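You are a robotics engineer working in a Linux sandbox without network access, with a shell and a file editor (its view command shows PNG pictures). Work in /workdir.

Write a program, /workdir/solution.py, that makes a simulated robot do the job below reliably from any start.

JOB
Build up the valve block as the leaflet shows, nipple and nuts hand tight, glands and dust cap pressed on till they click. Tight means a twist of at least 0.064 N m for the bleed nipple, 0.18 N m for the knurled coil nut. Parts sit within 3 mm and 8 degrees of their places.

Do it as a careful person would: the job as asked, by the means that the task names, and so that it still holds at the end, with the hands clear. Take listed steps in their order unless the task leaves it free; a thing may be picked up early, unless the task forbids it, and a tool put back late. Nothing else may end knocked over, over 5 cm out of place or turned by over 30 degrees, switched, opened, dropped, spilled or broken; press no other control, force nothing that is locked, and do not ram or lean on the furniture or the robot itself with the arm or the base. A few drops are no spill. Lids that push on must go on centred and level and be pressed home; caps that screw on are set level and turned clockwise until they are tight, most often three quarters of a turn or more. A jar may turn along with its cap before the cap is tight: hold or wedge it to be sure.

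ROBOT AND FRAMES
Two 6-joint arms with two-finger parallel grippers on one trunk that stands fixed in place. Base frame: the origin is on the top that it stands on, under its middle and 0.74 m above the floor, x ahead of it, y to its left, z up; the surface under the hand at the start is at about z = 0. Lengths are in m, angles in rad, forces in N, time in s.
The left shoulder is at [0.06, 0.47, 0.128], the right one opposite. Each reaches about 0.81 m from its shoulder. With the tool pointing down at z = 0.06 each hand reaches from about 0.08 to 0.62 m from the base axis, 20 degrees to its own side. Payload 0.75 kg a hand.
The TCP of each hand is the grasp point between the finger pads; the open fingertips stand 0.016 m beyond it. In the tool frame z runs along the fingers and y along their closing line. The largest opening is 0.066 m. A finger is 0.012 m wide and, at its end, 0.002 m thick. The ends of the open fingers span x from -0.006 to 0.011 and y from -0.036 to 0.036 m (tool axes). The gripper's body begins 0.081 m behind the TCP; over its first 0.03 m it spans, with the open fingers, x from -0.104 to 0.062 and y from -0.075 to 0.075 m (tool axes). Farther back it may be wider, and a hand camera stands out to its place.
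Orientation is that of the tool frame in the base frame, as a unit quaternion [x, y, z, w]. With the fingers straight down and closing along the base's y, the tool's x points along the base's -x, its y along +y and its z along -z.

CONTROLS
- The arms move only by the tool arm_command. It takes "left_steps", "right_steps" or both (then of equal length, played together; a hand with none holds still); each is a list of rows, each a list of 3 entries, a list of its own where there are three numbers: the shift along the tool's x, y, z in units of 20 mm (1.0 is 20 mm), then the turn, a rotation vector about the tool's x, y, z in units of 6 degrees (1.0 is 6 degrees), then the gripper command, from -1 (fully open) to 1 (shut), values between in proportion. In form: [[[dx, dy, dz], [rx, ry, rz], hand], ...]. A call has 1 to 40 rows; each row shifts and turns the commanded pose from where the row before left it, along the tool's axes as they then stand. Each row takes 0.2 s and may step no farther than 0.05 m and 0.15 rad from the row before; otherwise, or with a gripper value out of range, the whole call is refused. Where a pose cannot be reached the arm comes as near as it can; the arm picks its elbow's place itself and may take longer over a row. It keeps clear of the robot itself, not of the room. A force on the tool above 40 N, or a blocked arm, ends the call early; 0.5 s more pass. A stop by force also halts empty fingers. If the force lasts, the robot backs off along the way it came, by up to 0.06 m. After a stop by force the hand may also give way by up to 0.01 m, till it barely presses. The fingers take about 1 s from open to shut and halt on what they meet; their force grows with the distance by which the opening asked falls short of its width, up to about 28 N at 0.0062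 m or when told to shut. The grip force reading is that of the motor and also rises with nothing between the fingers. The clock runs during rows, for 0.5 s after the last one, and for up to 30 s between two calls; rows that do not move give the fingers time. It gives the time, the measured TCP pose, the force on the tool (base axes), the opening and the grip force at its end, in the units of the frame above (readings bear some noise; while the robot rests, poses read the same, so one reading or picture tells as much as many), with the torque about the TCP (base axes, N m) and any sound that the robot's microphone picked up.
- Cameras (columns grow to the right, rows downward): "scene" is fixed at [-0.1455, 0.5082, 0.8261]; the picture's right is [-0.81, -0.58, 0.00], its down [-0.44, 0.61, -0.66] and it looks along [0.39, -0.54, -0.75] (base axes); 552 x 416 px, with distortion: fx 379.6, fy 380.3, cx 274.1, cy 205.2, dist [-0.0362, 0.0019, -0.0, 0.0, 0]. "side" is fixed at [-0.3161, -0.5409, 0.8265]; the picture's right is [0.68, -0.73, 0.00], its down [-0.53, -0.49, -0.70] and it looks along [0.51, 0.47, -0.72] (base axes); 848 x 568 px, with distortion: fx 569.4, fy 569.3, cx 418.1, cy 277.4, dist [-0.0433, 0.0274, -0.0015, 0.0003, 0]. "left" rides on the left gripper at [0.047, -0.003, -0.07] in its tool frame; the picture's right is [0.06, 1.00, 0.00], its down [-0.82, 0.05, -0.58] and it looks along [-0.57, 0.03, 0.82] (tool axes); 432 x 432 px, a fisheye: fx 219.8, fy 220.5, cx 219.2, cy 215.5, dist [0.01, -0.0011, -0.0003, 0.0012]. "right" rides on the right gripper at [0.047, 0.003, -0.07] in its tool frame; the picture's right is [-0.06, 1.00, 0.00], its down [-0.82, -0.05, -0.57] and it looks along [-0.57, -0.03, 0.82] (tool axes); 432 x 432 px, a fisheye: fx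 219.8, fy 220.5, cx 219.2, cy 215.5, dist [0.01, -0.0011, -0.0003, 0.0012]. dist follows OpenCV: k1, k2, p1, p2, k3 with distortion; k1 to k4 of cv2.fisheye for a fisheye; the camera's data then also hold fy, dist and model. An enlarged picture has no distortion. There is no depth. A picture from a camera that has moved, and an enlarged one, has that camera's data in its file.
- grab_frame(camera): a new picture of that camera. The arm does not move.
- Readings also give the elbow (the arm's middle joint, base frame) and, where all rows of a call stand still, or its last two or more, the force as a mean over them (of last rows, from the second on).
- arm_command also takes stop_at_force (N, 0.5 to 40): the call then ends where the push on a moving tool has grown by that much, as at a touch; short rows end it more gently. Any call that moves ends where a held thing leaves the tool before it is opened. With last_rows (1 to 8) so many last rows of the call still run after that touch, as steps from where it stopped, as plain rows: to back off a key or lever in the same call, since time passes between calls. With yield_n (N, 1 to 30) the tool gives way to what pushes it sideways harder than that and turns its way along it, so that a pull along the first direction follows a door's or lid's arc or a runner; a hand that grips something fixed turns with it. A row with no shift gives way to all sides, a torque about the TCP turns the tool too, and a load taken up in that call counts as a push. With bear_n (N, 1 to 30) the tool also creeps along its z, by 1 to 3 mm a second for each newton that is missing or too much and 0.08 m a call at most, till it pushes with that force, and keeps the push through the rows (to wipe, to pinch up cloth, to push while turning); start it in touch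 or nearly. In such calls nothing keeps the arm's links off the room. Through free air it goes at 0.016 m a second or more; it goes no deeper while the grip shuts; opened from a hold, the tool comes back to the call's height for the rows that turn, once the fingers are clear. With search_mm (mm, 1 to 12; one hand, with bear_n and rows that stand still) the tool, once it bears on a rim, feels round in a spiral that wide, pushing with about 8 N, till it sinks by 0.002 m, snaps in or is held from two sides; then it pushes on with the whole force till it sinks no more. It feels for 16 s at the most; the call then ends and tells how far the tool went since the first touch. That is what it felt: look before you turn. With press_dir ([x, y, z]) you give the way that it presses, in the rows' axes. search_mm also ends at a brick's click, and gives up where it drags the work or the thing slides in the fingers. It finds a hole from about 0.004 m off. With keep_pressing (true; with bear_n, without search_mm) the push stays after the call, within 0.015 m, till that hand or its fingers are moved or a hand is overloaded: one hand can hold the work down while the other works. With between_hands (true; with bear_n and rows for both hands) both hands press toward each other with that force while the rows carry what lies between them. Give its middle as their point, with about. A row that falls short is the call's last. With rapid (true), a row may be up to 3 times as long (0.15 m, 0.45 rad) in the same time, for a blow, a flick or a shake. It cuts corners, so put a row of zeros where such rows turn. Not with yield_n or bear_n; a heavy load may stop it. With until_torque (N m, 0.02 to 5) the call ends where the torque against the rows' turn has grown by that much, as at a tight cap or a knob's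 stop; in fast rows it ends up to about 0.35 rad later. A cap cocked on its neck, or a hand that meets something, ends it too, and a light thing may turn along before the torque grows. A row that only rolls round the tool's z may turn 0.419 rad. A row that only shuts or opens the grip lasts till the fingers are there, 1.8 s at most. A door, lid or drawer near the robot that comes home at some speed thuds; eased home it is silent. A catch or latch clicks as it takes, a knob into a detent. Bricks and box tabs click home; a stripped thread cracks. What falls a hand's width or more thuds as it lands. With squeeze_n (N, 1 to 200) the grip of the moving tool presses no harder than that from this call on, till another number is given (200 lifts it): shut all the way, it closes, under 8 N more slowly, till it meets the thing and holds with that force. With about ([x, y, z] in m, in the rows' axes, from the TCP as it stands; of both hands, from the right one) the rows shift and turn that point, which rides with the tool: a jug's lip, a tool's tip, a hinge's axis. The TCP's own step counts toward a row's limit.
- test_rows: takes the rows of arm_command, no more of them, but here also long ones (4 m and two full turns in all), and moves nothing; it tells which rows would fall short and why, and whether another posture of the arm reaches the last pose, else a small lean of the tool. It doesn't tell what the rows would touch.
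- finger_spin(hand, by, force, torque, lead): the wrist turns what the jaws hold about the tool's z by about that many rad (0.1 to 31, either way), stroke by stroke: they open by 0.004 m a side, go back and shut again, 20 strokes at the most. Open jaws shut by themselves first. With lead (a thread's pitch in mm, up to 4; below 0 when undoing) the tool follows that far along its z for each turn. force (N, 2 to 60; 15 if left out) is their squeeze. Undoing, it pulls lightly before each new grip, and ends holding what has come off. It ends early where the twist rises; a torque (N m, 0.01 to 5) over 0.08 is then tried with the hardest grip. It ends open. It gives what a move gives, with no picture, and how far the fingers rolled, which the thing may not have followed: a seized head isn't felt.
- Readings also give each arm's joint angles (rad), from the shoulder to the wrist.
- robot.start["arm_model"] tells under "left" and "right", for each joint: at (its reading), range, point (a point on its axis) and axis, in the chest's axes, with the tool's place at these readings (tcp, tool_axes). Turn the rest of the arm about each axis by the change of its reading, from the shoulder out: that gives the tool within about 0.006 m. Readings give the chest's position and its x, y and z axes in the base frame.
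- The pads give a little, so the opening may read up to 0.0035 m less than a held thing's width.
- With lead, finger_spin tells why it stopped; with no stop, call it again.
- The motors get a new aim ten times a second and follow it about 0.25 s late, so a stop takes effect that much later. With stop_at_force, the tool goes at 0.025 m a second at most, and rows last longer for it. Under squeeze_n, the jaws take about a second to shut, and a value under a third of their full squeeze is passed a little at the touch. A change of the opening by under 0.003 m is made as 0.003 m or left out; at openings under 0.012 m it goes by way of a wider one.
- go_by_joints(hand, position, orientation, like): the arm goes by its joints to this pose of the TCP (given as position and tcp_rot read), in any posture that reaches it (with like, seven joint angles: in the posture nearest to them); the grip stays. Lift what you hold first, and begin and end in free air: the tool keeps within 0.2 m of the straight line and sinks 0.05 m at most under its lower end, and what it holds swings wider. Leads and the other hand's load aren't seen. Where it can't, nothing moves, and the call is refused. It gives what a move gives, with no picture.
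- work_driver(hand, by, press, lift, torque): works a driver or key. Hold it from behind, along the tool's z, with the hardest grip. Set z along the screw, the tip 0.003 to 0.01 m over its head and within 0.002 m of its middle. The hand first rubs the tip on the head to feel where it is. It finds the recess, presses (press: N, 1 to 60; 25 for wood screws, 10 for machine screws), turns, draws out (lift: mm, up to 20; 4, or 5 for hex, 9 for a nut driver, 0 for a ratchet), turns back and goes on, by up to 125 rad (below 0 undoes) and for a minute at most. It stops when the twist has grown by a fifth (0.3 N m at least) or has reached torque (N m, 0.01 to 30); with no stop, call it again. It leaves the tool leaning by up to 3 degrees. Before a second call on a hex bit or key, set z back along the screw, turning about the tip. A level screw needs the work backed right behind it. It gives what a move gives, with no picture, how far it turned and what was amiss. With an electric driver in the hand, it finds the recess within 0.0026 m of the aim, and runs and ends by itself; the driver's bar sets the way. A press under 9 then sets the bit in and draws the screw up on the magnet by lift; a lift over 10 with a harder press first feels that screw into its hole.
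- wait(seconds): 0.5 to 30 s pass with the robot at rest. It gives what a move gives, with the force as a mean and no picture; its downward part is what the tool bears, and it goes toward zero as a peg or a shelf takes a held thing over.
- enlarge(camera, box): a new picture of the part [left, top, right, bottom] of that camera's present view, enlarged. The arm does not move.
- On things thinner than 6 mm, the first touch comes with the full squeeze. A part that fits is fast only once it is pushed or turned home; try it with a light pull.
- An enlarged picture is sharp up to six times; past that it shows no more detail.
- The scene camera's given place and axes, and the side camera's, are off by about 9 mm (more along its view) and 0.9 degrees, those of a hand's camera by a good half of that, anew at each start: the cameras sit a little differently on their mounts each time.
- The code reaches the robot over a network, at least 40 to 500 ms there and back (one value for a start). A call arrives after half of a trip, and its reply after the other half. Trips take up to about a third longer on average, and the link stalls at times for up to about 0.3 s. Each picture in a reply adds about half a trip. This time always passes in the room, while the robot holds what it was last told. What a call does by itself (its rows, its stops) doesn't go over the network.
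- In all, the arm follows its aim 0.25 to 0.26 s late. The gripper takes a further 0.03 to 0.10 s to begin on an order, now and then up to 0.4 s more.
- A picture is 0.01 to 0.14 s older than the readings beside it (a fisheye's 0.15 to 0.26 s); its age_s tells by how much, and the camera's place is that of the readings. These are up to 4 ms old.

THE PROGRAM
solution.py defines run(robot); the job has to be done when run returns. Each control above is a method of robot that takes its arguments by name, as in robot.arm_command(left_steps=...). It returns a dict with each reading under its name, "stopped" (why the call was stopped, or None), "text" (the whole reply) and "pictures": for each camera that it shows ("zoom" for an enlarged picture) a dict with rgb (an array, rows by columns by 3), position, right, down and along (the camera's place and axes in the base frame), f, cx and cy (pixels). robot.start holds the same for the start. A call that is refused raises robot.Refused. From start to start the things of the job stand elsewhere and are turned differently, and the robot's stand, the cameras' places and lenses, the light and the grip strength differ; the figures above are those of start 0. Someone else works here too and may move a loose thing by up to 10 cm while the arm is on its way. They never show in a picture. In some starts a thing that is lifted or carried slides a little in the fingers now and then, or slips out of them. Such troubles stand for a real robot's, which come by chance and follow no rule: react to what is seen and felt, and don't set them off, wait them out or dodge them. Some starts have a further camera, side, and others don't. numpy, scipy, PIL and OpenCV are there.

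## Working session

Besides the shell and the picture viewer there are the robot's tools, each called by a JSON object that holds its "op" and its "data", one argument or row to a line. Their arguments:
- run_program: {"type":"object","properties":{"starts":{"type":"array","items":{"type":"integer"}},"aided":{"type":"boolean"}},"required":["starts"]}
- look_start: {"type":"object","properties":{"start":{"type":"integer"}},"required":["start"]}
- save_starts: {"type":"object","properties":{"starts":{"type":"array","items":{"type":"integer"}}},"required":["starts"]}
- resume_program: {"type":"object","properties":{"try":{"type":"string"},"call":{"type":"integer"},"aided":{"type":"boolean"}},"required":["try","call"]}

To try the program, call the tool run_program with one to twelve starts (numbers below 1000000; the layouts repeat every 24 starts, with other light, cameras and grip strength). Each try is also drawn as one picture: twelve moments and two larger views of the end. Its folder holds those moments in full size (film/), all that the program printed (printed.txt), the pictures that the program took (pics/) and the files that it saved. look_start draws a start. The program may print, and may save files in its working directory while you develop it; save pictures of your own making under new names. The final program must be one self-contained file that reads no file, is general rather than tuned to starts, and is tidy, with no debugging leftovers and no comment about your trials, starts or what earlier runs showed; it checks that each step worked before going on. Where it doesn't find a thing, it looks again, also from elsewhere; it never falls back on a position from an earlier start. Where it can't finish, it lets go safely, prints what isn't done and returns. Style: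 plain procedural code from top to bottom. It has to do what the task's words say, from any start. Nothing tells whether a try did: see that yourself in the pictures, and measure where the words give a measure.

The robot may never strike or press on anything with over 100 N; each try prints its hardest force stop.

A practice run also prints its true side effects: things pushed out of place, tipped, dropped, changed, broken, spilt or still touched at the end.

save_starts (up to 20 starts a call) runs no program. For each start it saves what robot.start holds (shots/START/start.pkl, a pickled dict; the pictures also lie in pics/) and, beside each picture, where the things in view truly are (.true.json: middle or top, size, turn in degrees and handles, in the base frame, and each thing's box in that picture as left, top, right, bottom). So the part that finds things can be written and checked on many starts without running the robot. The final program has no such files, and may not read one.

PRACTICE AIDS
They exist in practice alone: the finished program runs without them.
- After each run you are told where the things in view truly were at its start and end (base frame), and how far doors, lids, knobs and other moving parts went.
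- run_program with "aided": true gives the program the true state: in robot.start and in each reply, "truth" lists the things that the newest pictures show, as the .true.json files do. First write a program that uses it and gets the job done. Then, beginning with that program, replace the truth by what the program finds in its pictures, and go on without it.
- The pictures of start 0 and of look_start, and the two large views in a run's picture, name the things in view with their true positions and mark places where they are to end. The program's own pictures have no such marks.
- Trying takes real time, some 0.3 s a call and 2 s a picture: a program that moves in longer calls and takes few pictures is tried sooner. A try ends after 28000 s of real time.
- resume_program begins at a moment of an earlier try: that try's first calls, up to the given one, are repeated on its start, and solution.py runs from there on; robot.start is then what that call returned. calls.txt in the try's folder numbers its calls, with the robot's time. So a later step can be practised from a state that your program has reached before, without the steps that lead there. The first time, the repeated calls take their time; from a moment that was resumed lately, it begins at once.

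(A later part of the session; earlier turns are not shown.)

```bash
cd /workdir; cat src/f_parts.py src/h_check.py
```

```text
# ---------------------------------------------------------------- finding the parts

STANDING = (0.02, 0.02, 0.002, 0.003, 0.003, 0.15)
RACK_TOP = 0.0305
TABLE = (np.array([-0.13, -0.48]), (400, 640))      # the corner and the size in cells of the area that is searched
CELL = 0.0015

# The face that shows from above: its inner and outer radius and its height in mm, its colour and
# the least match that counts. The parts that are easiest to tell come first.
FACES = {'gland': (6.4, 18.5, 17, 'red', 0.55), 'seal': (9.2, 13.5, 5, 'green', 0.5),
         'coil': (9, 18.3, 40, 'black', 0.5), 'cap': (0, 6.8, 13, 'orange', 0.4),
         'nut': (0, 12.3, 22, 'brass', 0.72), 'piston': (6, 14.3, 18, 'brass', 0.5),
         'plunger': (0, 4.6, 46, 'steel', 0.5), 'nipple': (3.5, 7.2, 21, 'brass', 0.3)}


def extent(kind, pose):
    radius, height = np.max(KINDS[kind]['outline'], axis=0) * MM
    radius = 0.03 if kind == 'coil' else radius
    return apply(pose, np.vstack([circle(0, 0, z, radius, 12)[0] for z in (0, height)]))


def edge_match(picture, pose, edges):
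    """Gives how clearly the picture shows these edges of a thing at this pose in the camera's frame."""
    pixels, normals = edge_normals(picture, pose, *edges)
    there = unhidden(picture, pixels)
    maps = edges_of(picture)
    return sum(maps[k][v, u] for (u, v), k in zip(np.round(pixels[there]).astype(int), direction_bins(normals[there])))


def best_turn(picture, kind, seen, trust=0.0):
    """Turns a nipple or a coil about its axis to where its hexagon, or its connector and label, match best.

    trust is a head start for the turns close to the given one.
    """
    def match(pose):
        eye = inverse(pose)[:3, 3]
        edges = edge_match(picture, pose, visible(key_edges(kind, eye), eye, posts_of(kind)))
        if kind == 'nipple':
            return edges
        wall = np.vstack([circle(0, 0, z, 0.019, 72)[0] for z in (0.006, 0.013, 0.02)])
        wall = wall[(wall[:, :2] @ eye[:2] > 0.019 * 0.028)]
        label = wall[wall[:, 1] < -0.019 * np.cos(LABEL)]
        yellow = share_of(picture, 'yellow', apply(picture['pose'] @ pose, label))
        grey = share_of(picture, 'grey', apply(picture['pose'] @ pose, circle(0, 0.024, 0.036, 0.003, 8)[0]))
        return edges / 24 * (0.4 + 0.6 * grey) + 2 * (yellow - 0.3) * len(label) / (len(wall) + 20)
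    turns = np.radians(np.arange(-30, 30, 2) if kind == 'nipple' else np.arange(0, 360, 1.5))
    turn = max(turns, key=lambda turn: match(seen @ upright([0, 0, 0], turn)) + trust * np.exp(-(wrap(turn) / 0.2) ** 2))
    return seen @ upright([0, 0, 0], turn)


def sunk_of(kind, pose):
    """Gives how far a part is hidden in its rack."""
    return RACK_TOP - MM - pose[2, 3] if kind in ('plunger', 'nipple') and tilt_of(pose) < 0.1 else -1.0


def measure(picture, kind, foot, yaw, reach):
    """Fits a standing part near foot. Gives its pose and the share of its edges that agree."""
    sunk = sunk_of(kind, upright(foot))
    seen = inverse(picture['pose']) @ upright(foot, yaw)
    seen = slid(picture, seen, part_model(kind, sunk, False), reach, LEVEL)
    seen, share = fit(picture, seen, part_model(kind, sunk, False), STANDING, (5, 3, 2, 2))
    if kind in ('nipple', 'coil'):
        seen = slid(picture, best_turn(picture, kind, seen), part_model(kind, sunk), 12, LEVEL)
        seen, share = fit(picture, seen, part_model(kind, sunk), STANDING, (4, 3, 2, 2))
    return picture['pose'] @ seen, share


def colours_of(picture):
    """Sorts the pixels by the colours that occur on the table."""
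    if 'colours' not in picture:
        hue, depth, light = cv2.split(cv2.cvtColor(cv2.GaussianBlur(picture['rgb'], (0, 0), 0.7), cv2.COLOR_RGB2HSV))
        blue = (hue > 95) & (hue < 120) & (depth > 45)
        picture['colours'] = dict(
            blue=blue, red=((hue < 8) | (hue > 172)) & (depth > 70), green=(hue > 50) & (hue < 88) & (depth > 70),
            orange=(hue > 7) & (hue < 16) & (depth > 150), black=(light < 120) & (depth < 60) | (light < 35),
            brass=(hue > 14) & (hue < 40) & (depth > 40) | (light > 235) & (depth < 50),
            steel=(depth < 50) & (light > 80), grey=depth < 55, yellow=(hue > 17) & (hue < 42) & (depth > 80),
            wood=(hue > 10) & (hue < 24) & (depth > 70))
    return picture['colours']


def face_match(picture, kind, foot_height):
    """Gives for each cell of the table how well the picture shows the top face of such a part there."""
    inner, outer, height = np.array(FACES[kind][:3]) * MM
    where = (foot_height + height, TABLE[0], TABLE[1], CELL)
    layers = np.dstack([colours_of(picture)[FACES[kind][3]], picture['fingers'] == 0]).astype(np.float32)
    colour, seen = cv2.split(top_view(picture, layers, *where))
    view = top_view(picture, picture['soft'], *where)
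    slope = (cv2.Sobel(view, cv2.CV_32F, 1, 0) + 1j * cv2.Sobel(view, cv2.CV_32F, 0, 1)) / 8
    edges = (slope ** 2).sum(axis=2) / ((np.abs(slope) ** 2).sum(axis=2) + 60)
    x, y = np.meshgrid(*[np.arange(-15, 16) * CELL] * 2)
    radius, across = np.hypot(x, y), np.exp(2j * np.arctan2(y, x))
    face = (radius >= inner) & (radius <= outer)
    rims = sum(np.exp(-((radius - rim) / CELL) ** 2) for rim in (inner, outer) if rim)
    rims = rims / rims.sum() * across
    roundness = cv2.filter2D(edges.real, -1, rims.real) + cv2.filter2D(edges.imag, -1, rims.imag)
    seen = cv2.filter2D(seen, -1, face / face.sum()) > 0.95
    return np.where(seen, np.maximum(roundness, 0) * cv2.filter2D(colour, -1, face / face.sum()), -1)


def share_of(picture, colour, points):
    """Gives the share of these points that show in this colour."""
    pixels = project(picture, apply(inverse(picture['pose']), points.reshape(-1, 3)))
    u, v = np.round(pixels[unhidden(picture, pixels)]).astype(int).T
    return colours_of(picture)[colour][v, u].sum() / max(len(u), 1)


def open_table(place):
    """Tells whether a place lies beside the block and the leaflet."""
    local = apply(inverse(WORLD['block']), place)
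    x, y, _ = apply(inverse(WORLD['leaflet']), local)
    return (abs(local[0]) > 0.119 or abs(local[1]) > 0.052) and (abs(x) > 0.21 or y < 0)


def find_standing(pictures, kind, count):
    """Adds up to count standing parts of this kind to the loose parts, the best matches first."""
    rest = size_of(kind, 'rest')
    matches = np.array([face_match(picture, kind, rest) for picture in pictures])
    nearby = np.array([cv2.dilate(match, np.ones((3, 3))) for match in matches])
    second, best = np.sort(nearby, axis=0)[-2:]
    both = (2 * best + np.where(second < 0, 0.6 * best, second)) / 3 + 0.1 * matches.max(axis=0)
    peaks = np.argwhere((both == cv2.dilate(both, np.ones((15, 15)))) & (both > FACES[kind][4]))
    for v, u in sorted(peaks, key=lambda peak: -both[tuple(peak)]):
        foot = np.r_[TABLE[0] + np.array([u, v]) * CELL, rest]
        clearest = [pictures[i] for i in np.argsort(-nearby[:, v, u])[:2]]
        taken = any(np.linalg.norm(foot[:2] - part['pose'][:2, 3]) < 0.02 for part in WORLD['parts'])
        racked = share_of(clearest[0], 'wood', circle(*foot[:2], RACK_TOP, 0.016)[0]) > 0.5
        if count == 0 or taken or not open_table(foot) or kind in ('plunger', 'nipple') and not racked:
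            continue
        pose, share = max((measure(picture, kind, foot, 0.0, 4) for picture in clearest), key=lambda result: result[1])
        note('candidate', kind=kind, foot=foot, match=both[v, u], share=share)
        if share > 0.35:
            WORLD['parts'].append(dict(kind=kind, pose=upright([*pose[:2, 3], rest], yaw_of(pose)), ground=0.0))
            if rest:
                WORLD['racks'].append((*pose[:2, 3], min(RACK_TOP, rest + 0.018), 0.036))
            count -= 1


def find_leaflet(pictures):
    """Finds the leaflet's lower edge: a long strip behind the block in which no picture shows the table."""
    corner, size, step = np.array([-0.35, -0.6]), (250, 300), 0.004
    layers = [np.dstack([p['fingers'] == 0, colours_of(p)['blue'] & (p['fingers'] == 0)]) for p in pictures]
    seen, bare = cv2.split(np.max([top_view(picture, layer.astype(np.float32), 0, corner, size, step)
                                   for picture, layer in zip(pictures, layers)], axis=0))
    cells = np.stack(np.meshgrid(np.arange(size[0]), np.arange(size[1]), 0), axis=-1)[:, :, 0] * step + [*corner, 0]
    x, y, _ = np.moveaxis(apply(inverse(WORLD['block']), cells), -1, 0)
    behind = (abs(x) < 0.2) & (y > 0.1) & (y < 0.35)
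    guesses = []
    for yaw in yaw_of(WORLD['block']) + np.radians(np.arange(-36, 37, 2)):
        x, y, _ = np.moveaxis((cells[:121, :121] - cells[60, 60]) @ rot_z(yaw), -1, 0)
        paper = (abs(x) < 0.21) & (y > 0) & (y < 0.03)
        rim = (abs(x) < 0.23) & (y > -0.02) & (y < 0.03) & ~paper
        match = cv2.filter2D(seen - 2 * bare, -1, paper / paper.sum() - rim / rim.sum()) * behind
        guesses.append((match.max(), upright(cells[np.unravel_index(match.argmax(), match.shape)], yaw)))
    match, pose = max(guesses, key=lambda guess: guess[0])
    note('leaflet', match=match, pose=inverse(WORLD['block']) @ pose)
    if match > 1:
        WORLD['leaflet'] = inverse(WORLD['block']) @ pose


def survey_pictures(robot, hand):
    """Photographs the table on this hand's side from six places."""
    make_way(robot, hand)
    side, middle = ARM[hand]['side'], WORLD['block'][0, 3]
    pictures = []
    for y, x in ((0.12, 0.14), (0.12, 0), (0.13, -0.13), (0.27, -0.13), (0.3, -0.03), (0.29, 0.14)):
        spot = [middle + x, y * side]
        travel(robot, hand, viewpoint(hand, spot, 0.31, 0.03, 0.0), opening=FULLY_OPEN)
        pictures.append(photograph(robot, hand, [100, 0, 340, 240]))
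        note('survey', picture=pictures[-1], hand=hand)
    return pictures


def find_all(pictures):
    find_leaflet(pictures)
    WORLD['parts'] = []
    for kind in FACES:
        done = sum(fitted == kind for fitted, _ in WORLD['fitted'])
        find_standing(pictures, kind, len(KINDS[kind]['places']) - done)


def survey(robot):
    """Looks over the whole table with both hands and notes anew what stands on it."""
    hands = sorted(HANDS, key=lambda hand: hand != WORLD['busy'])
    find_all([picture for hand in hands for picture in survey_pictures(robot, hand)])
    note('found', parts=[dict(p) for p in WORLD['parts']])
# ---------------------------------------------------------------- checking a place

def face_points(kind):
    inner, outer, height = np.array(FACES[kind][:3]) * MM
    return np.vstack([circle(0, 0, height, inner + share * (outer - inner), 20)[0] for share in (0.35, 0.55, 0.75)])


def tube_is_empty(picture, tube):
    """Tells whether that part of a tube's inner rim shows which a plunger would hide. tube: its pose."""
    points, directions = circle(0, 0, TUBE_TOP, 0.0055, 48)
    seen = inverse(picture['pose']) @ tube
    far = hidden(points, inverse(seen)[:3, 3], posts_of('plunger', (0, 0, size_of('plunger', 'seat')), -0.0006))
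    return edge_match(picture, seen, (points[far], directions[far])) >= 0.8 * far.sum()


def measure_in_place(picture, block, kind, place, known=False):
    """Looks for a part on the axis of its place. Gives its pose in the block's frame, or None."""
    lens, seat = inverse(picture['pose']) @ block, size_of(kind, 'seat')
    rim = {'piston': BLOCK_TOP, 'gland': BLOCK_TOP, 'nipple': BLOCK_TOP, 'plunger': TUBE_TOP}.get(kind, 0)

    def match(height):
        pose = lens @ upright([*place, height])
        edges = part_model(kind, rim - height, False)(inverse(pose)[:3, 3])
        colour = share_of(picture, FACES[kind][3], apply(block, face_points(kind) + [*place, height]))
        head_start = 0.15 * (kind not in THREADS and abs(height - seat) < 0.002)
        return edge_match(picture, pose, edges) / len(edges[0]) * (0.5 + colour) + head_start

    height = seat if known else max(np.arange(seat - 0.003, size_of(kind, 'mouth') + 0.002, 0.0007), key=match)
    seen = lens @ upright([*place, height])
    if kind in ('nipple', 'coil'):
        seen = best_turn(picture, kind, seen, 0.5 * (kind == 'coil'))
    seen, share = fit(picture, seen, part_model(kind, rim - height), (0.0002, 0.0002, 0.003, 0.002, 0.002, 0.1), (5, 3, 2, 2))
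    colour = share_of(picture, FACES[kind][3], apply(picture['pose'] @ seen, face_points(kind)))
    note('seen', kind=kind, place=place, share=share, colour=colour, match=match(height), local=inverse(lens) @ seen)
    if kind == 'plunger':
        there = not tube_is_empty(picture, block @ upright([*place, 0]))
    else:
        there = known or colour > 0.5 and match(height) > 0.4
    return inverse(lens) @ seen if there else None


def look_at_place(robot, hand, kind, place, known, yaw=None):
    foot = spot_of(place, size_of(kind, 'seat'))
    travel(robot, hand, viewpoint(hand, foot, max(0.213, foot[2] + height_of(kind) + 0.11), 0.07, yaw), opening=FULLY_OPEN)
    fix_aim(robot, hand)
    cover = extent(kind, upright(foot))
    picture = picture_of_block(robot, hand, place, cover)
    block = block_in(picture, cover)
    note('after', kind=kind, place=place, picture=picture, block=block)
    return block, measure_in_place(picture, block, kind, place, known)


def is_square(seen, middle):
    return abs(wrap(yaw_of(seen) - middle)) < np.radians(5)


def inspect(robot, hand, kind, place, known=False):
    """Looks at a place on the block, from a second side too if the part seems to be missing or turned.

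    Gives the block's pose and that of the part in it, if there is one.
    """
    make_way(robot, hand)
    block, seen = look_at_place(robot, hand, kind, place, known)
    if seen is None or kind == 'coil' and not is_square(seen, COIL_TURN * (not known)):
        first, tool = seen, true_tool(hand)
        yaw = heading_of(tool) - np.copysign(1.6, roll_of(hand, tool))
        block, seen = look_at_place(robot, hand, kind, place, known, yaw)
        if first is not None and seen is not None and abs(wrap(yaw_of(first) - yaw_of(seen))) < 0.25:
            seen = seen @ upright([0, 0, 0], wrap(yaw_of(first) - yaw_of(seen)) / 2)
    return block, seen


def is_home(kind, seen, slack):
    square = kind != 'coil' or is_square(seen, COIL_TURN)
    fast = WORLD['fast'] or kind not in (*THREADS, *CLICKING)
    return square and fast and seen[2, 3] < size_of(kind, 'seat') + slack


# ---------------------------------------------------------------- the job

def come_free(robot, kind):
    """Frees the working hand and lifts it. A loose part that it still holds is set down on the table."""
    hand = WORLD['busy']
    ease(robot, hand)
    if holding(hand) and WORLD.get('held') is not None:
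        held, spots = WORLD['held'], free_spots(hand, None)
        rise(robot, hand, 0.03)
        if spots:
            axes = rot_z(bearing(hand, spots[0]) - heading_of(true_tool(hand))) @ true_tool(hand)[:3, :3]
            set_down(robot, hand, kind, held, resting(kind, held, axes, spots[0]), 0.015)
    set_fingers(robot, hand, ARM[hand]['reply'][hand + '_opening'] + SPARE)
    rise(robot, hand, 0.03)


def assemble(robot, kind, place):
    """Fits a part, looks whether it is home and goes on from what is seen till it is."""
    seen, slack = None, 0.0035
    for _ in range(9):
        try:
            if seen is None:
                WORLD['fast'], WORLD['turned'] = False, 0.0
                fetch(robot, kind, place)
            elif kind in THREADS:
                tighten(robot, WORLD['busy'], kind, place, block @ seen)
                slack = 0.005
            else:
                seat_again(robot, kind, place, block @ seen)
                slack = 0.005
        except Trouble as trouble:
            print('%s: %s' % (kind, trouble))
            note('trouble', kind=kind, why=str(trouble)); checkpoint('trouble')
            come_free(robot, kind)
        hand = screwing_hand(kind, place) if kind in THREADS and not WORLD['fast'] else WORLD['busy']
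        block, seen = inspect(robot, hand, kind, place)
        if seen is None:
            survey(robot)
        elif is_home(kind, seen, slack):
            WORLD['fitted'].append((kind, place))
            checkpoint(kind)
            return
    raise Trouble('the %s could not be fitted' % kind)
```

```bash
cd /workdir; cat src/g_handle.py
```

```text
# ---------------------------------------------------------------- planning a grip

SPARE = 0.012       # how much wider than a part the jaws open
LEANS = (0, 0.12, -0.12, 0.25, -0.25, 0.38, -0.38)
WIDE_LEANS = (0.5, -0.5, 0.6, -0.6, 0.7, -0.7, 0.78, -0.78, 0.86, -0.86)
YAWS = np.radians(np.arange(0, 360, 15))
FIRST_TURN = 1.3    # how far a threaded part is turned before it is first let go


def spot_of(place, height):
    return apply(WORLD['block'], [*place, height])


def hover_height(kind):
    """Gives the height at which a part waits over its place, clear of a plunger in the tube."""
    return size_of(kind, 'mouth') + (0.016 if kind in ('seal', 'coil', 'nut') else 0.009)


def stands(part):
    return tilt_of(part['pose']) < 0.1


def grasp_yaws(part):
    axis, yaw = part['pose'][:3, 2], np.arctan2(-part['pose'][0, 1], part['pose'][1, 1])
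    if abs(axis[2]) < 0.99:
        return np.arctan2(axis[1], axis[0]) + np.array([np.pi, 0])
    if part['kind'] == 'nipple':
        return yaw + np.pi / 2 + np.arange(6) * np.pi / 3
    if part['kind'] == 'coil':
        return yaw + np.radians([side * 90 + aside for side in (-1, 1) for aside in range(-40, 41, 10)])
    return YAWS


def grasp_pose(part, yaw, lean):
    axes = tool_axes(yaw, lean)
    if stands(part):
        tips = apply(part['pose'], [0, 0, size_of(part['kind'], 'tips') + 0.004 * abs(lean)])
    else:
        tips = apply(part['pose'], [0, 0, size_of(part['kind'], 'waist')]) + 0.004 * axes[:, 2]
    tips[2] = max(tips[2], part['ground'] + 0.005 * abs(np.sin(lean)))
    return frame(axes, tips - axes @ PAD)


def pose_for(held, foot, yaw):
    """Gives the tool's pose at this yaw in which the held part stands upright on foot."""
    return upright(foot, yaw - heading_of(inverse(held))) @ inverse(held)


def cost_at(hand, pose, way_out, points, things, over_block):
    """Gives how awkward a pose is that the tool reaches from way_out above it."""
    if min(reach_left(hand, pose), reach_left(hand, shifted(pose, [0, 0, way_out]))) < 0:
        return np.inf
    return discomfort(clearance(apply(pose, points), things, over_block)) + 0.05 * abs(roll_of(hand, pose))


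def ways_to_take(part, hand, lean):
    points, things = hand_points(size_of(part['kind'], 'width') + SPARE), standing_things([part.get('place')], part)
    bottom = lowest_of(part['kind'], part['pose'])
    things = things[things[:, 2] > RACK_TOP] if bottom > 0.01 else things
    takes = [grasp_pose(part, yaw, lean) for yaw in grasp_yaws(part)]
    ways = [dict(part=part, hand=hand, take=take, held=inverse(take) @ part['pose'],
                 cost=cost_at(hand, take, 0.04, points, things, 'place' in part or bottom > 0.04)
                 + 0.5 * (WORLD['busy'] != hand)) for take in takes]
    return [way for way in ways if way['cost'] < np.inf]


def ways_to_fit(part, place, hand):
    """Gives the ways in which a hand can take a part and fit it: its poses for both, and their cost."""
    kind = part['kind']
    points, things = hand_points(size_of(kind, 'width') + SPARE), standing_things([place], part)
    seat = spot_of(place, size_of(kind, 'seat'))

    def puts(held, yaws):
        turns = np.linspace(0, FIRST_TURN, 4) if kind in THREADS else [0]
        costs = [max(cost_at(hand, pose_for(held, seat, yaw - turn), hover_height(kind) - seat[2], points, things, True)
                     for turn in turns) for yaw in yaws]
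        return [(cost, pose_for(held, seat, yaw)) for cost, yaw in zip(costs, yaws)
                if cost < np.inf and wrap(yaw - bearing(hand, seat)) - turns[-1] > -np.pi]

    ways = []
    for lean in LEANS if stands(part) else WIDE_LEANS[3::2] if kind in ('plunger', 'nipple') else ():
        takes = [way for way in ways_to_take(part, hand, lean) if way['held'][2, 2] < -0.5]
        fits = puts(takes[0]['held'], YAWS) if takes and kind != 'coil' else []
        for way in takes:
            if kind == 'coil':
                fits = puts(way['held'], [heading_of(inverse(way['held'])) + yaw_of(WORLD['block']) + COIL_TURN])
            ways += [dict(way, put=put, cost=way['cost'] + cost + 4 * abs(lean) * stands(part)
                          + 0.05 * abs(roll_of(hand, way['take']) - roll_of(hand, put))) for cost, put in fits]
    return ways


def free_spots(hand, part):
    """Gives a few roomy spots on the table that the hand reaches with ease."""
    things, choices = standing_things(skip=part), []
    for x in np.arange(-0.36, 0.37, 0.02):
        for y in np.arange(-0.14, 0.15, 0.02):
            spot = spot_of((x, y), 0.005)[None]
            room = min(distance_to(spot, things), distance_to_block(spot), distance_to_leaflet(spot + [0, 0, 0.05]), 0.07)
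            away = abs(np.linalg.norm(spot[0, :2] - ARM[hand]['shoulder'][:2]) - 0.3)
            if room > 0.03 and away < 0.15:
                choices.append((0.15 * away - room, spot[0, :2]))
    spots = []
    for _, spot in sorted(choices, key=lambda choice: choice[0]):
        if all(np.linalg.norm(spot - other) > 0.06 for other in spots):
            spots.append(spot)
    return spots[:4]


def resting(kind, held, axes, spot):
    """Gives the tool's pose with these axes in which the held part touches the table at spot."""
    pose = frame(axes, [0, 0, 0]) @ held
    return frame(axes, np.r_[spot - apply(pose, [0, 0, height_of(kind) / 2])[:2], -lowest_of(kind, pose)])


def unrest(kind, tilt):
    """Gives a cost for setting a part down at this tilt: low if it will stand, higher if it will lie."""
    if tilt < 0.45 and kind not in ('plunger', 'nipple'):
        return 8 * tilt
    if -0.3 < tilt - np.pi / 2 < 0.2 or kind == 'gland' and 0.9 < tilt < np.pi / 2:
        return 8 + 8 * max(tilt - np.pi / 2, 0.0 if kind == 'gland' else np.pi / 2 - tilt)
    return 16 if tilt > 3 else np.inf


def ways_to_move(part, hand):
    """Gives the ways in which a hand can take a part and set it down on a free spot, upright if it can."""
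    kind = part['kind']
    points, things = hand_points(size_of(kind, 'width') + SPARE), standing_things(skip=part)
    spots, ways = free_spots(hand, part), []
    for lean in LEANS if stands(part) else LEANS[::3] + WIDE_LEANS:
        for way in sorted(ways_to_take(part, hand, lean), key=lambda way: way['cost'])[:2]:
            tilts = {new: unrest(kind, tilt_of(tool_axes(0, new) @ way['held'][:3, :3])) for new in LEANS + WIDE_LEANS}
            for new in sorted(tilts, key=tilts.get)[:3]:
                for spot in spots if tilts[new] < np.inf else ():
                    puts = [resting(kind, way['held'], tool_axes(yaw, new), spot) for yaw in YAWS[::2]]
                    ways += [dict(way, put=put, spot=spot, cost=way['cost'] + 5 + tilts[new] + abs(lean)
                                  + cost_at(hand, put, 0.03, points, things, False)) for put in puts]
    return [way for way in ways if way['cost'] < np.inf]


def plan(robot, parts, place, hands=HANDS):
    """Chooses a part, the hand and its poses for taking and for putting, and clears that hand's way."""
    ways = [way for part in parts for hand in hands for way in ways_to_fit(part, place, hand)]
    for moving in (False, True):
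        if moving:
            ways += [way for part in parts for hand in hands if 'place' not in part for way in ways_to_move(part, hand)]
        ways = sorted(ways, key=lambda way: way['cost'])
        tested = {}
        for way in ways:
            if way['cost'] > 6 and not moving or len(tested) > 60:
                break
            make_way(robot, way['hand'])
            for pose in (way['take'], way['put']):
                key = pose.round(4).tobytes()
                tested[key] = tested[key] if key in tested else allowed(robot, way['hand'], pose)
                if not tested[key]:
                    break
            else:
                note('plan', kind=way['part']['kind'], **{k: v for k, v in way.items() if k != 'part'})
                return way
    raise Trouble('it is out of reach')


# ---------------------------------------------------------------- taking and setting down

def look_at_part(robot, hand, part, yaw):
    """Measures a part where it stands."""
    kind, foot = part['kind'], part['pose'][:3, 3]
    travel(robot, hand, viewpoint(hand, foot, 0.213 + max(0, foot[2] - 0.04), 0.03, yaw),
           opening=size_of(kind, 'width') + SPARE)
    fix_aim(robot, hand)
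    picture = photograph_around(robot, hand, extent(kind, part['pose']), 0.016)
    pose, share = measure(picture, kind, foot, yaw_of(part['pose']), 90)
    note('look', kind=kind, pose=pose, share=share, picture=picture, foot=foot)
    if share < 0.25:
        raise Trouble('it is not where it was')
    part['pose'] = upright([*pose[:2, 3], foot[2]], yaw_of(pose))


def still_there(robot, hand, part):
    """Looks past the open fingers whether a part has stayed where it was measured."""
    picture = photograph_around(robot, hand, extent(part['kind'], part['pose']), 0.01)
    seen = inverse(picture['pose']) @ part['pose']
    covered = silhouette(picture, part['kind'], seen) & (picture['fingers'] == 0)
    model = part_model(part['kind'], sunk_of(part['kind'], part['pose']), stands(part))
    shift = best_shift(picture, seen, model, 60) * np.linalg.norm(seen[:3, 3]) / picture['f']
    note('there', kind=part['kind'], pose=part['pose'], picture=picture, shift=shift,
         bare=colours_of(picture)['blue'][covered].mean(), colour=colours_of(picture)[FACES[part['kind']][3]][covered].mean())
    return np.linalg.norm(shift) < 0.0045


def come_over(robot, hand, kind, grasp, top, point=PAD):
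    """Brings the open fingers over a part whose top is at this height."""
    above = within_reach(hand, shifted(grasp, [0, 0, top + 0.008 - apply(grasp, PAD)[2]]))
    travel(robot, hand, above, opening=size_of(kind, 'width') + SPARE)
    settle(robot, hand, joints_for(hand, above), point, 0.0015, 0.002, 2)


def come_down(robot, hand, grasp, point=PAD):
    goal = joints_for(hand, grasp, ARM[hand]['q'])
    go(robot, hand, grasp, 0.005)
    creep(robot, hand, goal, point, 0.002, 0.0015)
    note('down', miss=miss_of(hand, goal, point))


def shut_on(robot, hand, kind):
    width = set_fingers(robot, hand, 0, squeeze_n=KINDS[kind]['squeeze'])
    if not -0.0065 < width - size_of(kind, 'width') < 0.003:
        set_fingers(robot, hand, max(width, size_of(kind, 'width')) + SPARE)
        raise Trouble('the fingers missed it')


def holding(hand):
    return ARM[hand]['opening'] == 0 and ARM[hand]['reply'][hand + '_opening'] > 0.003


def rise(robot, hand, by, pace=0.006):
    go(robot, hand, within_reach(hand, shifted(true_tool(hand), [0, 0, by])), pace)


def grip(robot, way):
    """Grips a part. Gives its pose in the tool's frame."""
    hand, part = way['hand'], way['part']
    kind = part['kind']
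    come_over(robot, hand, kind, way['take'], max(top for _, _, top, _ in cylinders_of(kind, part['pose'])))
    if 'place' not in part and not still_there(robot, hand, part):
        raise Trouble('it has been moved')
    come_down(robot, hand, way['take'])
    shut_on(robot, hand, kind)
    held = inverse(true_tool(hand)) @ shifted(part['pose'], [0, 0, 0.0005])
    held[1, 3] -= apply(held, [0, 0, size_of(kind, 'tips' if stands(part) else 'waist')])[1]
    note('grip', kind=kind, width=ARM[hand]['reply'][hand + '_opening'], held=held)
    return held


def look_at_held(robot, hand, kind, held):
    """Measures the part in the fingers. Gives its pose in the tool's frame."""
    if not holding(hand):
        raise Trouble('it has slipped out of the fingers')
    picture = photograph_around(robot, hand, extent(kind, true_tool(hand) @ held), 0.006)
    lens, whole = inverse(true_mount(hand)), part_model(kind)
    axis = held[:3, 2]
    across = np.cross([0, 1, 0], axis) / np.linalg.norm(np.cross([0, 1, 0], axis))
    pinch = frame(held[:3, :3].T @ np.array([across, np.cross(axis, across), axis]).T,
                  [0, 0, (PAD - [0, 0, 0.003] - held[:3, 3]) @ axis])

    def model(eye):
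        points, directions = whole(apply(pinch, eye))
        return apply(inverse(pinch), points), directions @ pinch[:3, :3]

    def moved(values):
        return nudged(expected, np.r_[values[:3] * MM, values[3:] * 0.1, 0])

    def mismatch(values):
        wrong = silhouette(picture, kind, moved(values) @ inverse(pinch)) ^ colours_of(picture)['green']
        return wrong[picture['fingers'] == 0].mean() + 2e-5 * values @ values

    expected = lens @ held @ pinch
    if kind == 'seal':
        seen, share = fit(picture, moved(least(mismatch, 5, 1.5)), model, (0.001, 0.001, 0.002, 0.05, 0.05, 0.01), (3, 2, 2))
    else:
        seen, share = max((fit(picture, slid(picture, guess, model, 30, LEVEL), model,
                               (0.002, 0.001, 0.0005, 0.01, 0.03, 0.03), expected=guess)
                           for guess in (expected, nudged(expected, [0, 0, -0.002, 0, 0, 0]),
                                         nudged(expected, [0, 0, 0, 0, 0.1, 0]), nudged(expected, [0, 0, 0, 0, -0.1, 0]))),
                          key=lambda result: result[1] - 20 * np.linalg.norm(pose_gap(result[0], expected) * ([1] * 3 + [0.04] * 3)))
    now = inverse(lens) @ seen @ inverse(pinch)
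    note('held', kind=kind, before=held, now=now, share=share, picture=picture, pose=true_tool(hand) @ now,
         change=inverse(expected) @ seen, hand=hand, mount=true_mount(hand))
    return now


def carry(robot, hand, kind, held, goal):
    """Carries the held part to where the tool has the pose goal."""
    depth = max(apply(pose, PAD)[2] - lowest_of(kind, pose @ held) for pose in (true_tool(hand), goal))
    travel(robot, hand, within_reach(hand, goal), max(depth, 0))


def let_go(robot, hand, kind):
    WORLD['held'] = None
    ease(robot, hand)
    set_fingers(robot, hand, size_of(kind, 'width') + SPARE)
    rise(robot, hand, height_of(kind) - size_of(kind, 'tips') + 0.01)


def set_down(robot, hand, kind, held, goal, depth):
    """Sets the held part down with the tool at the pose goal, coming from depth above it."""
    above = within_reach(hand, shifted(goal, [0, 0, depth]))
    carry(robot, hand, kind, held, above)
    settle(robot, hand, joints_for(hand, above), held[:3, 3], 0.001, 0.002, 6)
    come_down(robot, hand, goal, held[:3, 3])
    let_go(robot, hand, kind)


# ---------------------------------------------------------------- fitting a part

def picture_of_block(robot, hand, place, more):
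    corners = [(place[0] + x, y, BLOCK_TOP) for x in (-0.05, 0.05) for y in (-0.05, 0.05)]
    return photograph_around(robot, hand, np.vstack([apply(WORLD['block'], corners), more]), 0.02)


def block_in(picture, cover):
    """Gives the block's pose as it shows in this picture, past the thing that the points of cover enclose."""
    picture = dict(picture, fingers=picture['fingers'].copy())
    pixels = project(picture, apply(inverse(picture['pose']), cover))
    cv2.fillConvexPoly(picture['fingers'], cv2.convexHull(pixels.astype(np.int32)), 1)
    seen, share = fit(picture, inverse(picture['pose']) @ WORLD['block'], block_model,
                      (0.001, 0.001, 0.0005, 0.003, 0.003, 0.004), (5, 4, 3, 2, 2))
    note('block', share=share, picture=picture, pose=picture['pose'] @ seen,
         change=inverse(WORLD['block']) @ picture['pose'] @ seen)
    return picture['pose'] @ seen if share > 0.5 else WORLD['block']


def foot_height(hand, held):
    return (true_tool(hand) @ held)[2, 3]


def enter(robot, hand, kind, held, goal):
    """Sets the held part's foot over the pose goal and lowers it by the shoulder alone, so that it keeps its line."""
    arm, foot = ARM[hand], held[:3, 3]
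    over = swung_to(hand, joints_for(hand, goal @ inverse(held), arm['q']), foot, hover_height(kind))
    shiver(robot, hand, over, np.ones(6))
    settle(robot, hand, over, foot, 0.0025, 0.003)
    for allowed_miss, heights in ((0.0004, [0.003]), (0.0006, [-0.004, -0.007, -0.01, -0.013])):
        if take_aim(robot, hand, foot, goal[:3, 3], allowed_miss) > 0.002:
            raise Trouble('the arm could not take aim')
        start, level = arm['q'], foot_height(hand, held)
        rest = arm['aim'].copy()
        rest[1] = start[1] - sag(hand, start)[1] + SLIDING[1]
        for height in goal[2, 3] + np.array(heights):
            if height < level:
                levels = np.linspace(level, height, 2 + int((level - height) / 0.002))[1:]
                play(robot, hand, [rest + swung_to(hand, start, foot, level) - start for level in levels])
                level = height
            note('enter', gap=(true_tool(hand) @ held)[:3, 3] - goal[:3, 3])
            if foot_height(hand, held) < goal[2, 3] - 0.003:
                return True
    return False


def lower(robot, hand, held, goal, height):
    """Moves the held part's foot straight down to this height. Tells whether it gets there with a light push."""
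    for push in (0, 4, 8):
        go(robot, hand, shifted(goal, [0, 0, height - goal[2, 3]]) @ inverse(held), 0.004, push=push)
        note('lower', to=height, push=push, gap=(true_tool(hand) @ held)[:3, 3] - np.r_[goal[:2, 3], 0])
        if WORLD['clicked'] or foot_height(hand, held) < height + 0.004:
            return True
    return False


def holds_fast(robot, hand, held):
    """Tells whether the held part stays down under a light pull."""
    low = foot_height(hand, held)
    bear_down(robot, hand, -4)
    note('pull', low=low, z=foot_height(hand, held))
    return foot_height(hand, held) < low + 0.003


def slide_home(robot, hand, kind, held, goal):
    """Lowers a part that has entered its place and presses it on if it has to click. Tells whether it is down."""
    seat = size_of(kind, 'seat') + (0.002 if kind in ('plunger', 'seal') + CLICKING else 0)
    start = foot_height(hand, held)
    for height in np.linspace(start, seat, 2 + int(abs(start - seat) / 0.014))[1:]:
        if not lower(robot, hand, held, goal, height) and foot_height(hand, held) > seat + 0.007:
            return False
    if kind in CLICKING:
        set_fingers(robot, hand, 0, squeeze_n=200)
        for force in (8, 14, 20, 26, 30):
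            if not WORLD['clicked']:
                bear_down(robot, hand, force)
        WORLD['fast'] = WORLD['clicked']
    return True


def swing(robot, hand, pose, centre, angle, pitch=0.0, push=0.0):
    """Turns the tool from pose about the upright through centre, following a thread. Gives the last pose."""
    way, q = [], ARM[hand]['q']
    count = int(abs(angle) / 0.13) + 1
    for _ in range(count):
        pose = shifted(turned(pose, centre, angle / count), [0, 0, pitch * MM * angle / count / (2 * np.pi)])
        q = joints_for(hand, pose, q)
        way.append(q)
    follow(robot, hand, way, push)
    return pose


def try_to_fit(robot, hand, kind, held, goal):
    """Sets the held part in at the pose goal, and gives a thread its first turn. Tells whether it went in."""
    WORLD['clicked'] = False
    entered = enter(robot, hand, kind, held, goal)
    if kind not in THREADS:
        return entered and slide_home(robot, hand, kind, held, goal)
    swing(robot, hand, true_tool(hand), goal[:3, 3], -FIRST_TURN, THREADS[kind]['pitch'], 2)
    WORLD['turned'] = FIRST_TURN
    return holds_fast(robot, hand, held)


def put_in(robot, way, place, held):
    """Carries the held part over its place and sets it in, with a few tries."""
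    hand, kind, yaw = way['hand'], way['part']['kind'], heading_of(way['put'])
    hover = spot_of(place, hover_height(kind))
    carry(robot, hand, kind, held, pose_for(held, hover, yaw))
    for aside in ((0, 0), (0, 0), (0.8, 0), (-0.8, 0), (0, 0.8), (0, -0.8)):
        held = look_at_held(robot, hand, kind, held)
        if reach_left(hand, pose_for(held, hover, yaw)) < -0.004 or abs(held[2, 2] - way['held'][2, 2]) > 0.15:
            break
        block = block_in(picture_of_block(robot, hand, place, spot_of(place, 0)), extent(kind, true_tool(hand) @ held))
        mouth = apply(block, [*(place + np.array(aside) * MM), size_of(kind, 'mouth')])
        goal = upright(mouth, yaw_of(block) + COIL_TURN) if kind == 'coil' else pose_for(held, mouth, yaw) @ held
        try:
            if try_to_fit(robot, hand, kind, held, goal):
                let_go(robot, hand, kind)
                return
        except Trouble as trouble:
            print('%s: %s' % (kind, trouble))
            note('trouble', kind=kind, why=str(trouble))
            if not holding(hand):
                raise
        rise(robot, hand, hover[2] + 0.004 - foot_height(hand, held), 0.005)
        go(robot, hand, within_reach(hand, pose_for(held, hover + [0, 0, 0.004], yaw)), 0.005)
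        fix_aim(robot, hand)
    start = way['part']['pose']
    back = pose_for(held, start[:3, 3], heading_of(way['take'])) if stands(way['part']) else start @ inverse(held)
    set_down(robot, hand, kind, held, back, 0.03)
    raise Trouble('it would not go in')


def fetch(robot, kind, place):
    """Takes a loose part of this kind and puts it in its place. A fallen or cramped one is first set up elsewhere."""
    parts = [part for part in WORLD['parts'] if part['kind'] == kind]
    if not parts:
        raise Trouble('none was found')
    for _ in range(6):
        fallen = [part for part in parts if part.get('fell')]
        if fallen:
            part = fallen[0]
            examine(robot, part)
            way = plan(robot, [part], place)
        else:
            way = plan(robot, parts, place)
            part = way['part']
            look_at_part(robot, way['hand'], part, heading_of(way['take']))
            way = plan(robot, [part], place, [way['hand']])
        hand, held = way['hand'], grip(robot, way)
        WORLD['held'] = held
        WORLD['parts'] = [other for other in WORLD['parts'] if other is not part]
        rise(robot, hand, 0.03)
        if 'spot' not in way:
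            return put_in(robot, way, place, held)
        held = look_at_held(robot, hand, kind, held)
        goal = resting(kind, held, way['put'][:3, :3], way['spot'])
        set_down(robot, hand, kind, held, goal, 0.015)
        parts = [dict(kind=kind, pose=goal @ held, ground=0.0, fell=not stands(part))]
        WORLD['parts'] += parts
    raise Trouble('it could not be set upright')


def seat_again(robot, kind, place, seen):
    """Grips a part that is in its place but not home, turns it true and presses it down."""
    part = dict(kind=kind, pose=upright(seen[:3, 3], yaw_of(seen)), ground=BLOCK_TOP, place=place)
    way = plan(robot, [part], place)
    hand, held = way['hand'], grip(robot, way)
    if kind == 'coil':
        swing(robot, hand, true_tool(hand), seen[:3, 3], roll_of(hand, way['put']) - roll_of(hand, way['take']))
    WORLD['clicked'] = False
    slide_home(robot, hand, kind, held, upright(seen[:3, 3], yaw_of(true_tool(hand) @ held)))
    bear_down(robot, hand, 10)
    if kind in CLICKING and not WORLD['clicked']:
        WORLD['fast'] = holds_fast(robot, hand, held)
    let_go(robot, hand, kind)


# ---------------------------------------------------------------- screwing

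AXLE = np.array([0.002, 0, PAD[2]])     # where a screw's axis lies between the fingertips
SPARE_TURNING = 0.008


def screwing_pose(hand, kind, centre, roll):
    axes = tool_axes(bearing(hand, centre) + roll)
    return frame(axes, np.r_[centre[:2], THREADS[kind]['tips'] * MM] - axes @ AXLE)


def free_arc(hand, kind, place):
    """Gives the longest range of rolls in which the hand can turn round a threaded part."""
    things, points = standing_things([place]), hand_points(size_of(kind, 'width') + SPARE_TURNING)
    best, first = (0, 0), None
    for roll in np.arange(-2.6, 2.61, 0.1):
        pose = screwing_pose(hand, kind, spot_of(place, 0), roll)
        if reach_left(hand, shifted(pose, [0, 0, 0.02])) < 0 or clearance(apply(pose, points), things, True) < 0.002:
            first = None
            continue
        first = roll if first is None else first
        best = max(best, (first, roll), key=lambda arc: arc[1] - arc[0])
    return best


def screwing_hand(kind, place):
    def liking(hand):
        low, high = free_arc(hand, kind, place)
        return high - low + (hand == WORLD['busy'])
    return max(HANDS, key=liking)


def tighten(robot, hand, kind, place, seen):
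    """Screws a started part down, stroke by stroke, till the wrist feels that it is tight."""
    arm, thread, centre = ARM[hand], THREADS[kind], seen[:3, 3]
    low, high = free_arc(hand, kind, place)
    roll = high - (high + bearing(hand, centre) - yaw_of(seen) - np.pi / 2) % thread['flats']
    note('arc', low=low, high=high, roll=roll)
    come_over(robot, hand, kind, screwing_pose(hand, kind, centre, roll), centre[2] + height_of(kind), AXLE)
    come_down(robot, hand, screwing_pose(hand, kind, centre, roll), AXLE)
    running, hits = [0.04], 0
    for _ in range(60):
        shut_on(robot, hand, kind)
        pose = true_tool(hand)
        while roll > low + 0.01 and hits < 3:
            step = min(roll - low, 0.05 if hits else np.clip(thread['turn'] - WORLD['turned'], 0.125, 2.1))
            pose = swing(robot, hand, pose, centre, -step, thread['pitch'])
            roll, WORLD['turned'] = roll - step, WORLD['turned'] + step
            running.append(arm['reply'][hand + '_wrist_torque'][2])
            hits = hits + 1 if running[-1] - np.median(running) > thread['twist'] else 0
            note('twist', turned=WORLD['turned'], twist=running[-1], z=apply(true_tool(hand), AXLE)[2])
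        ease(robot, hand)
        set_fingers(robot, hand, size_of(kind, 'width') + SPARE_TURNING)
        if hits >= 3 or WORLD['turned'] > thread['turn'] + 16:
            break
        back = (high - roll) // thread['flats'] * thread['flats']
        pose = shifted(screwing_pose(hand, kind, centre, roll), [0, 0, 0.002])
        creep(robot, hand, joints_for(hand, pose, arm['q']), AXLE, 0.003, 0.003)
        swing(robot, hand, pose, centre, back)
        roll += back
        creep(robot, hand, joints_for(hand, screwing_pose(hand, kind, centre, roll), arm['q']), AXLE, 0.002, 0.002)
    rise(robot, hand, 0.025)
    WORLD['fast'] = hits >= 3
```

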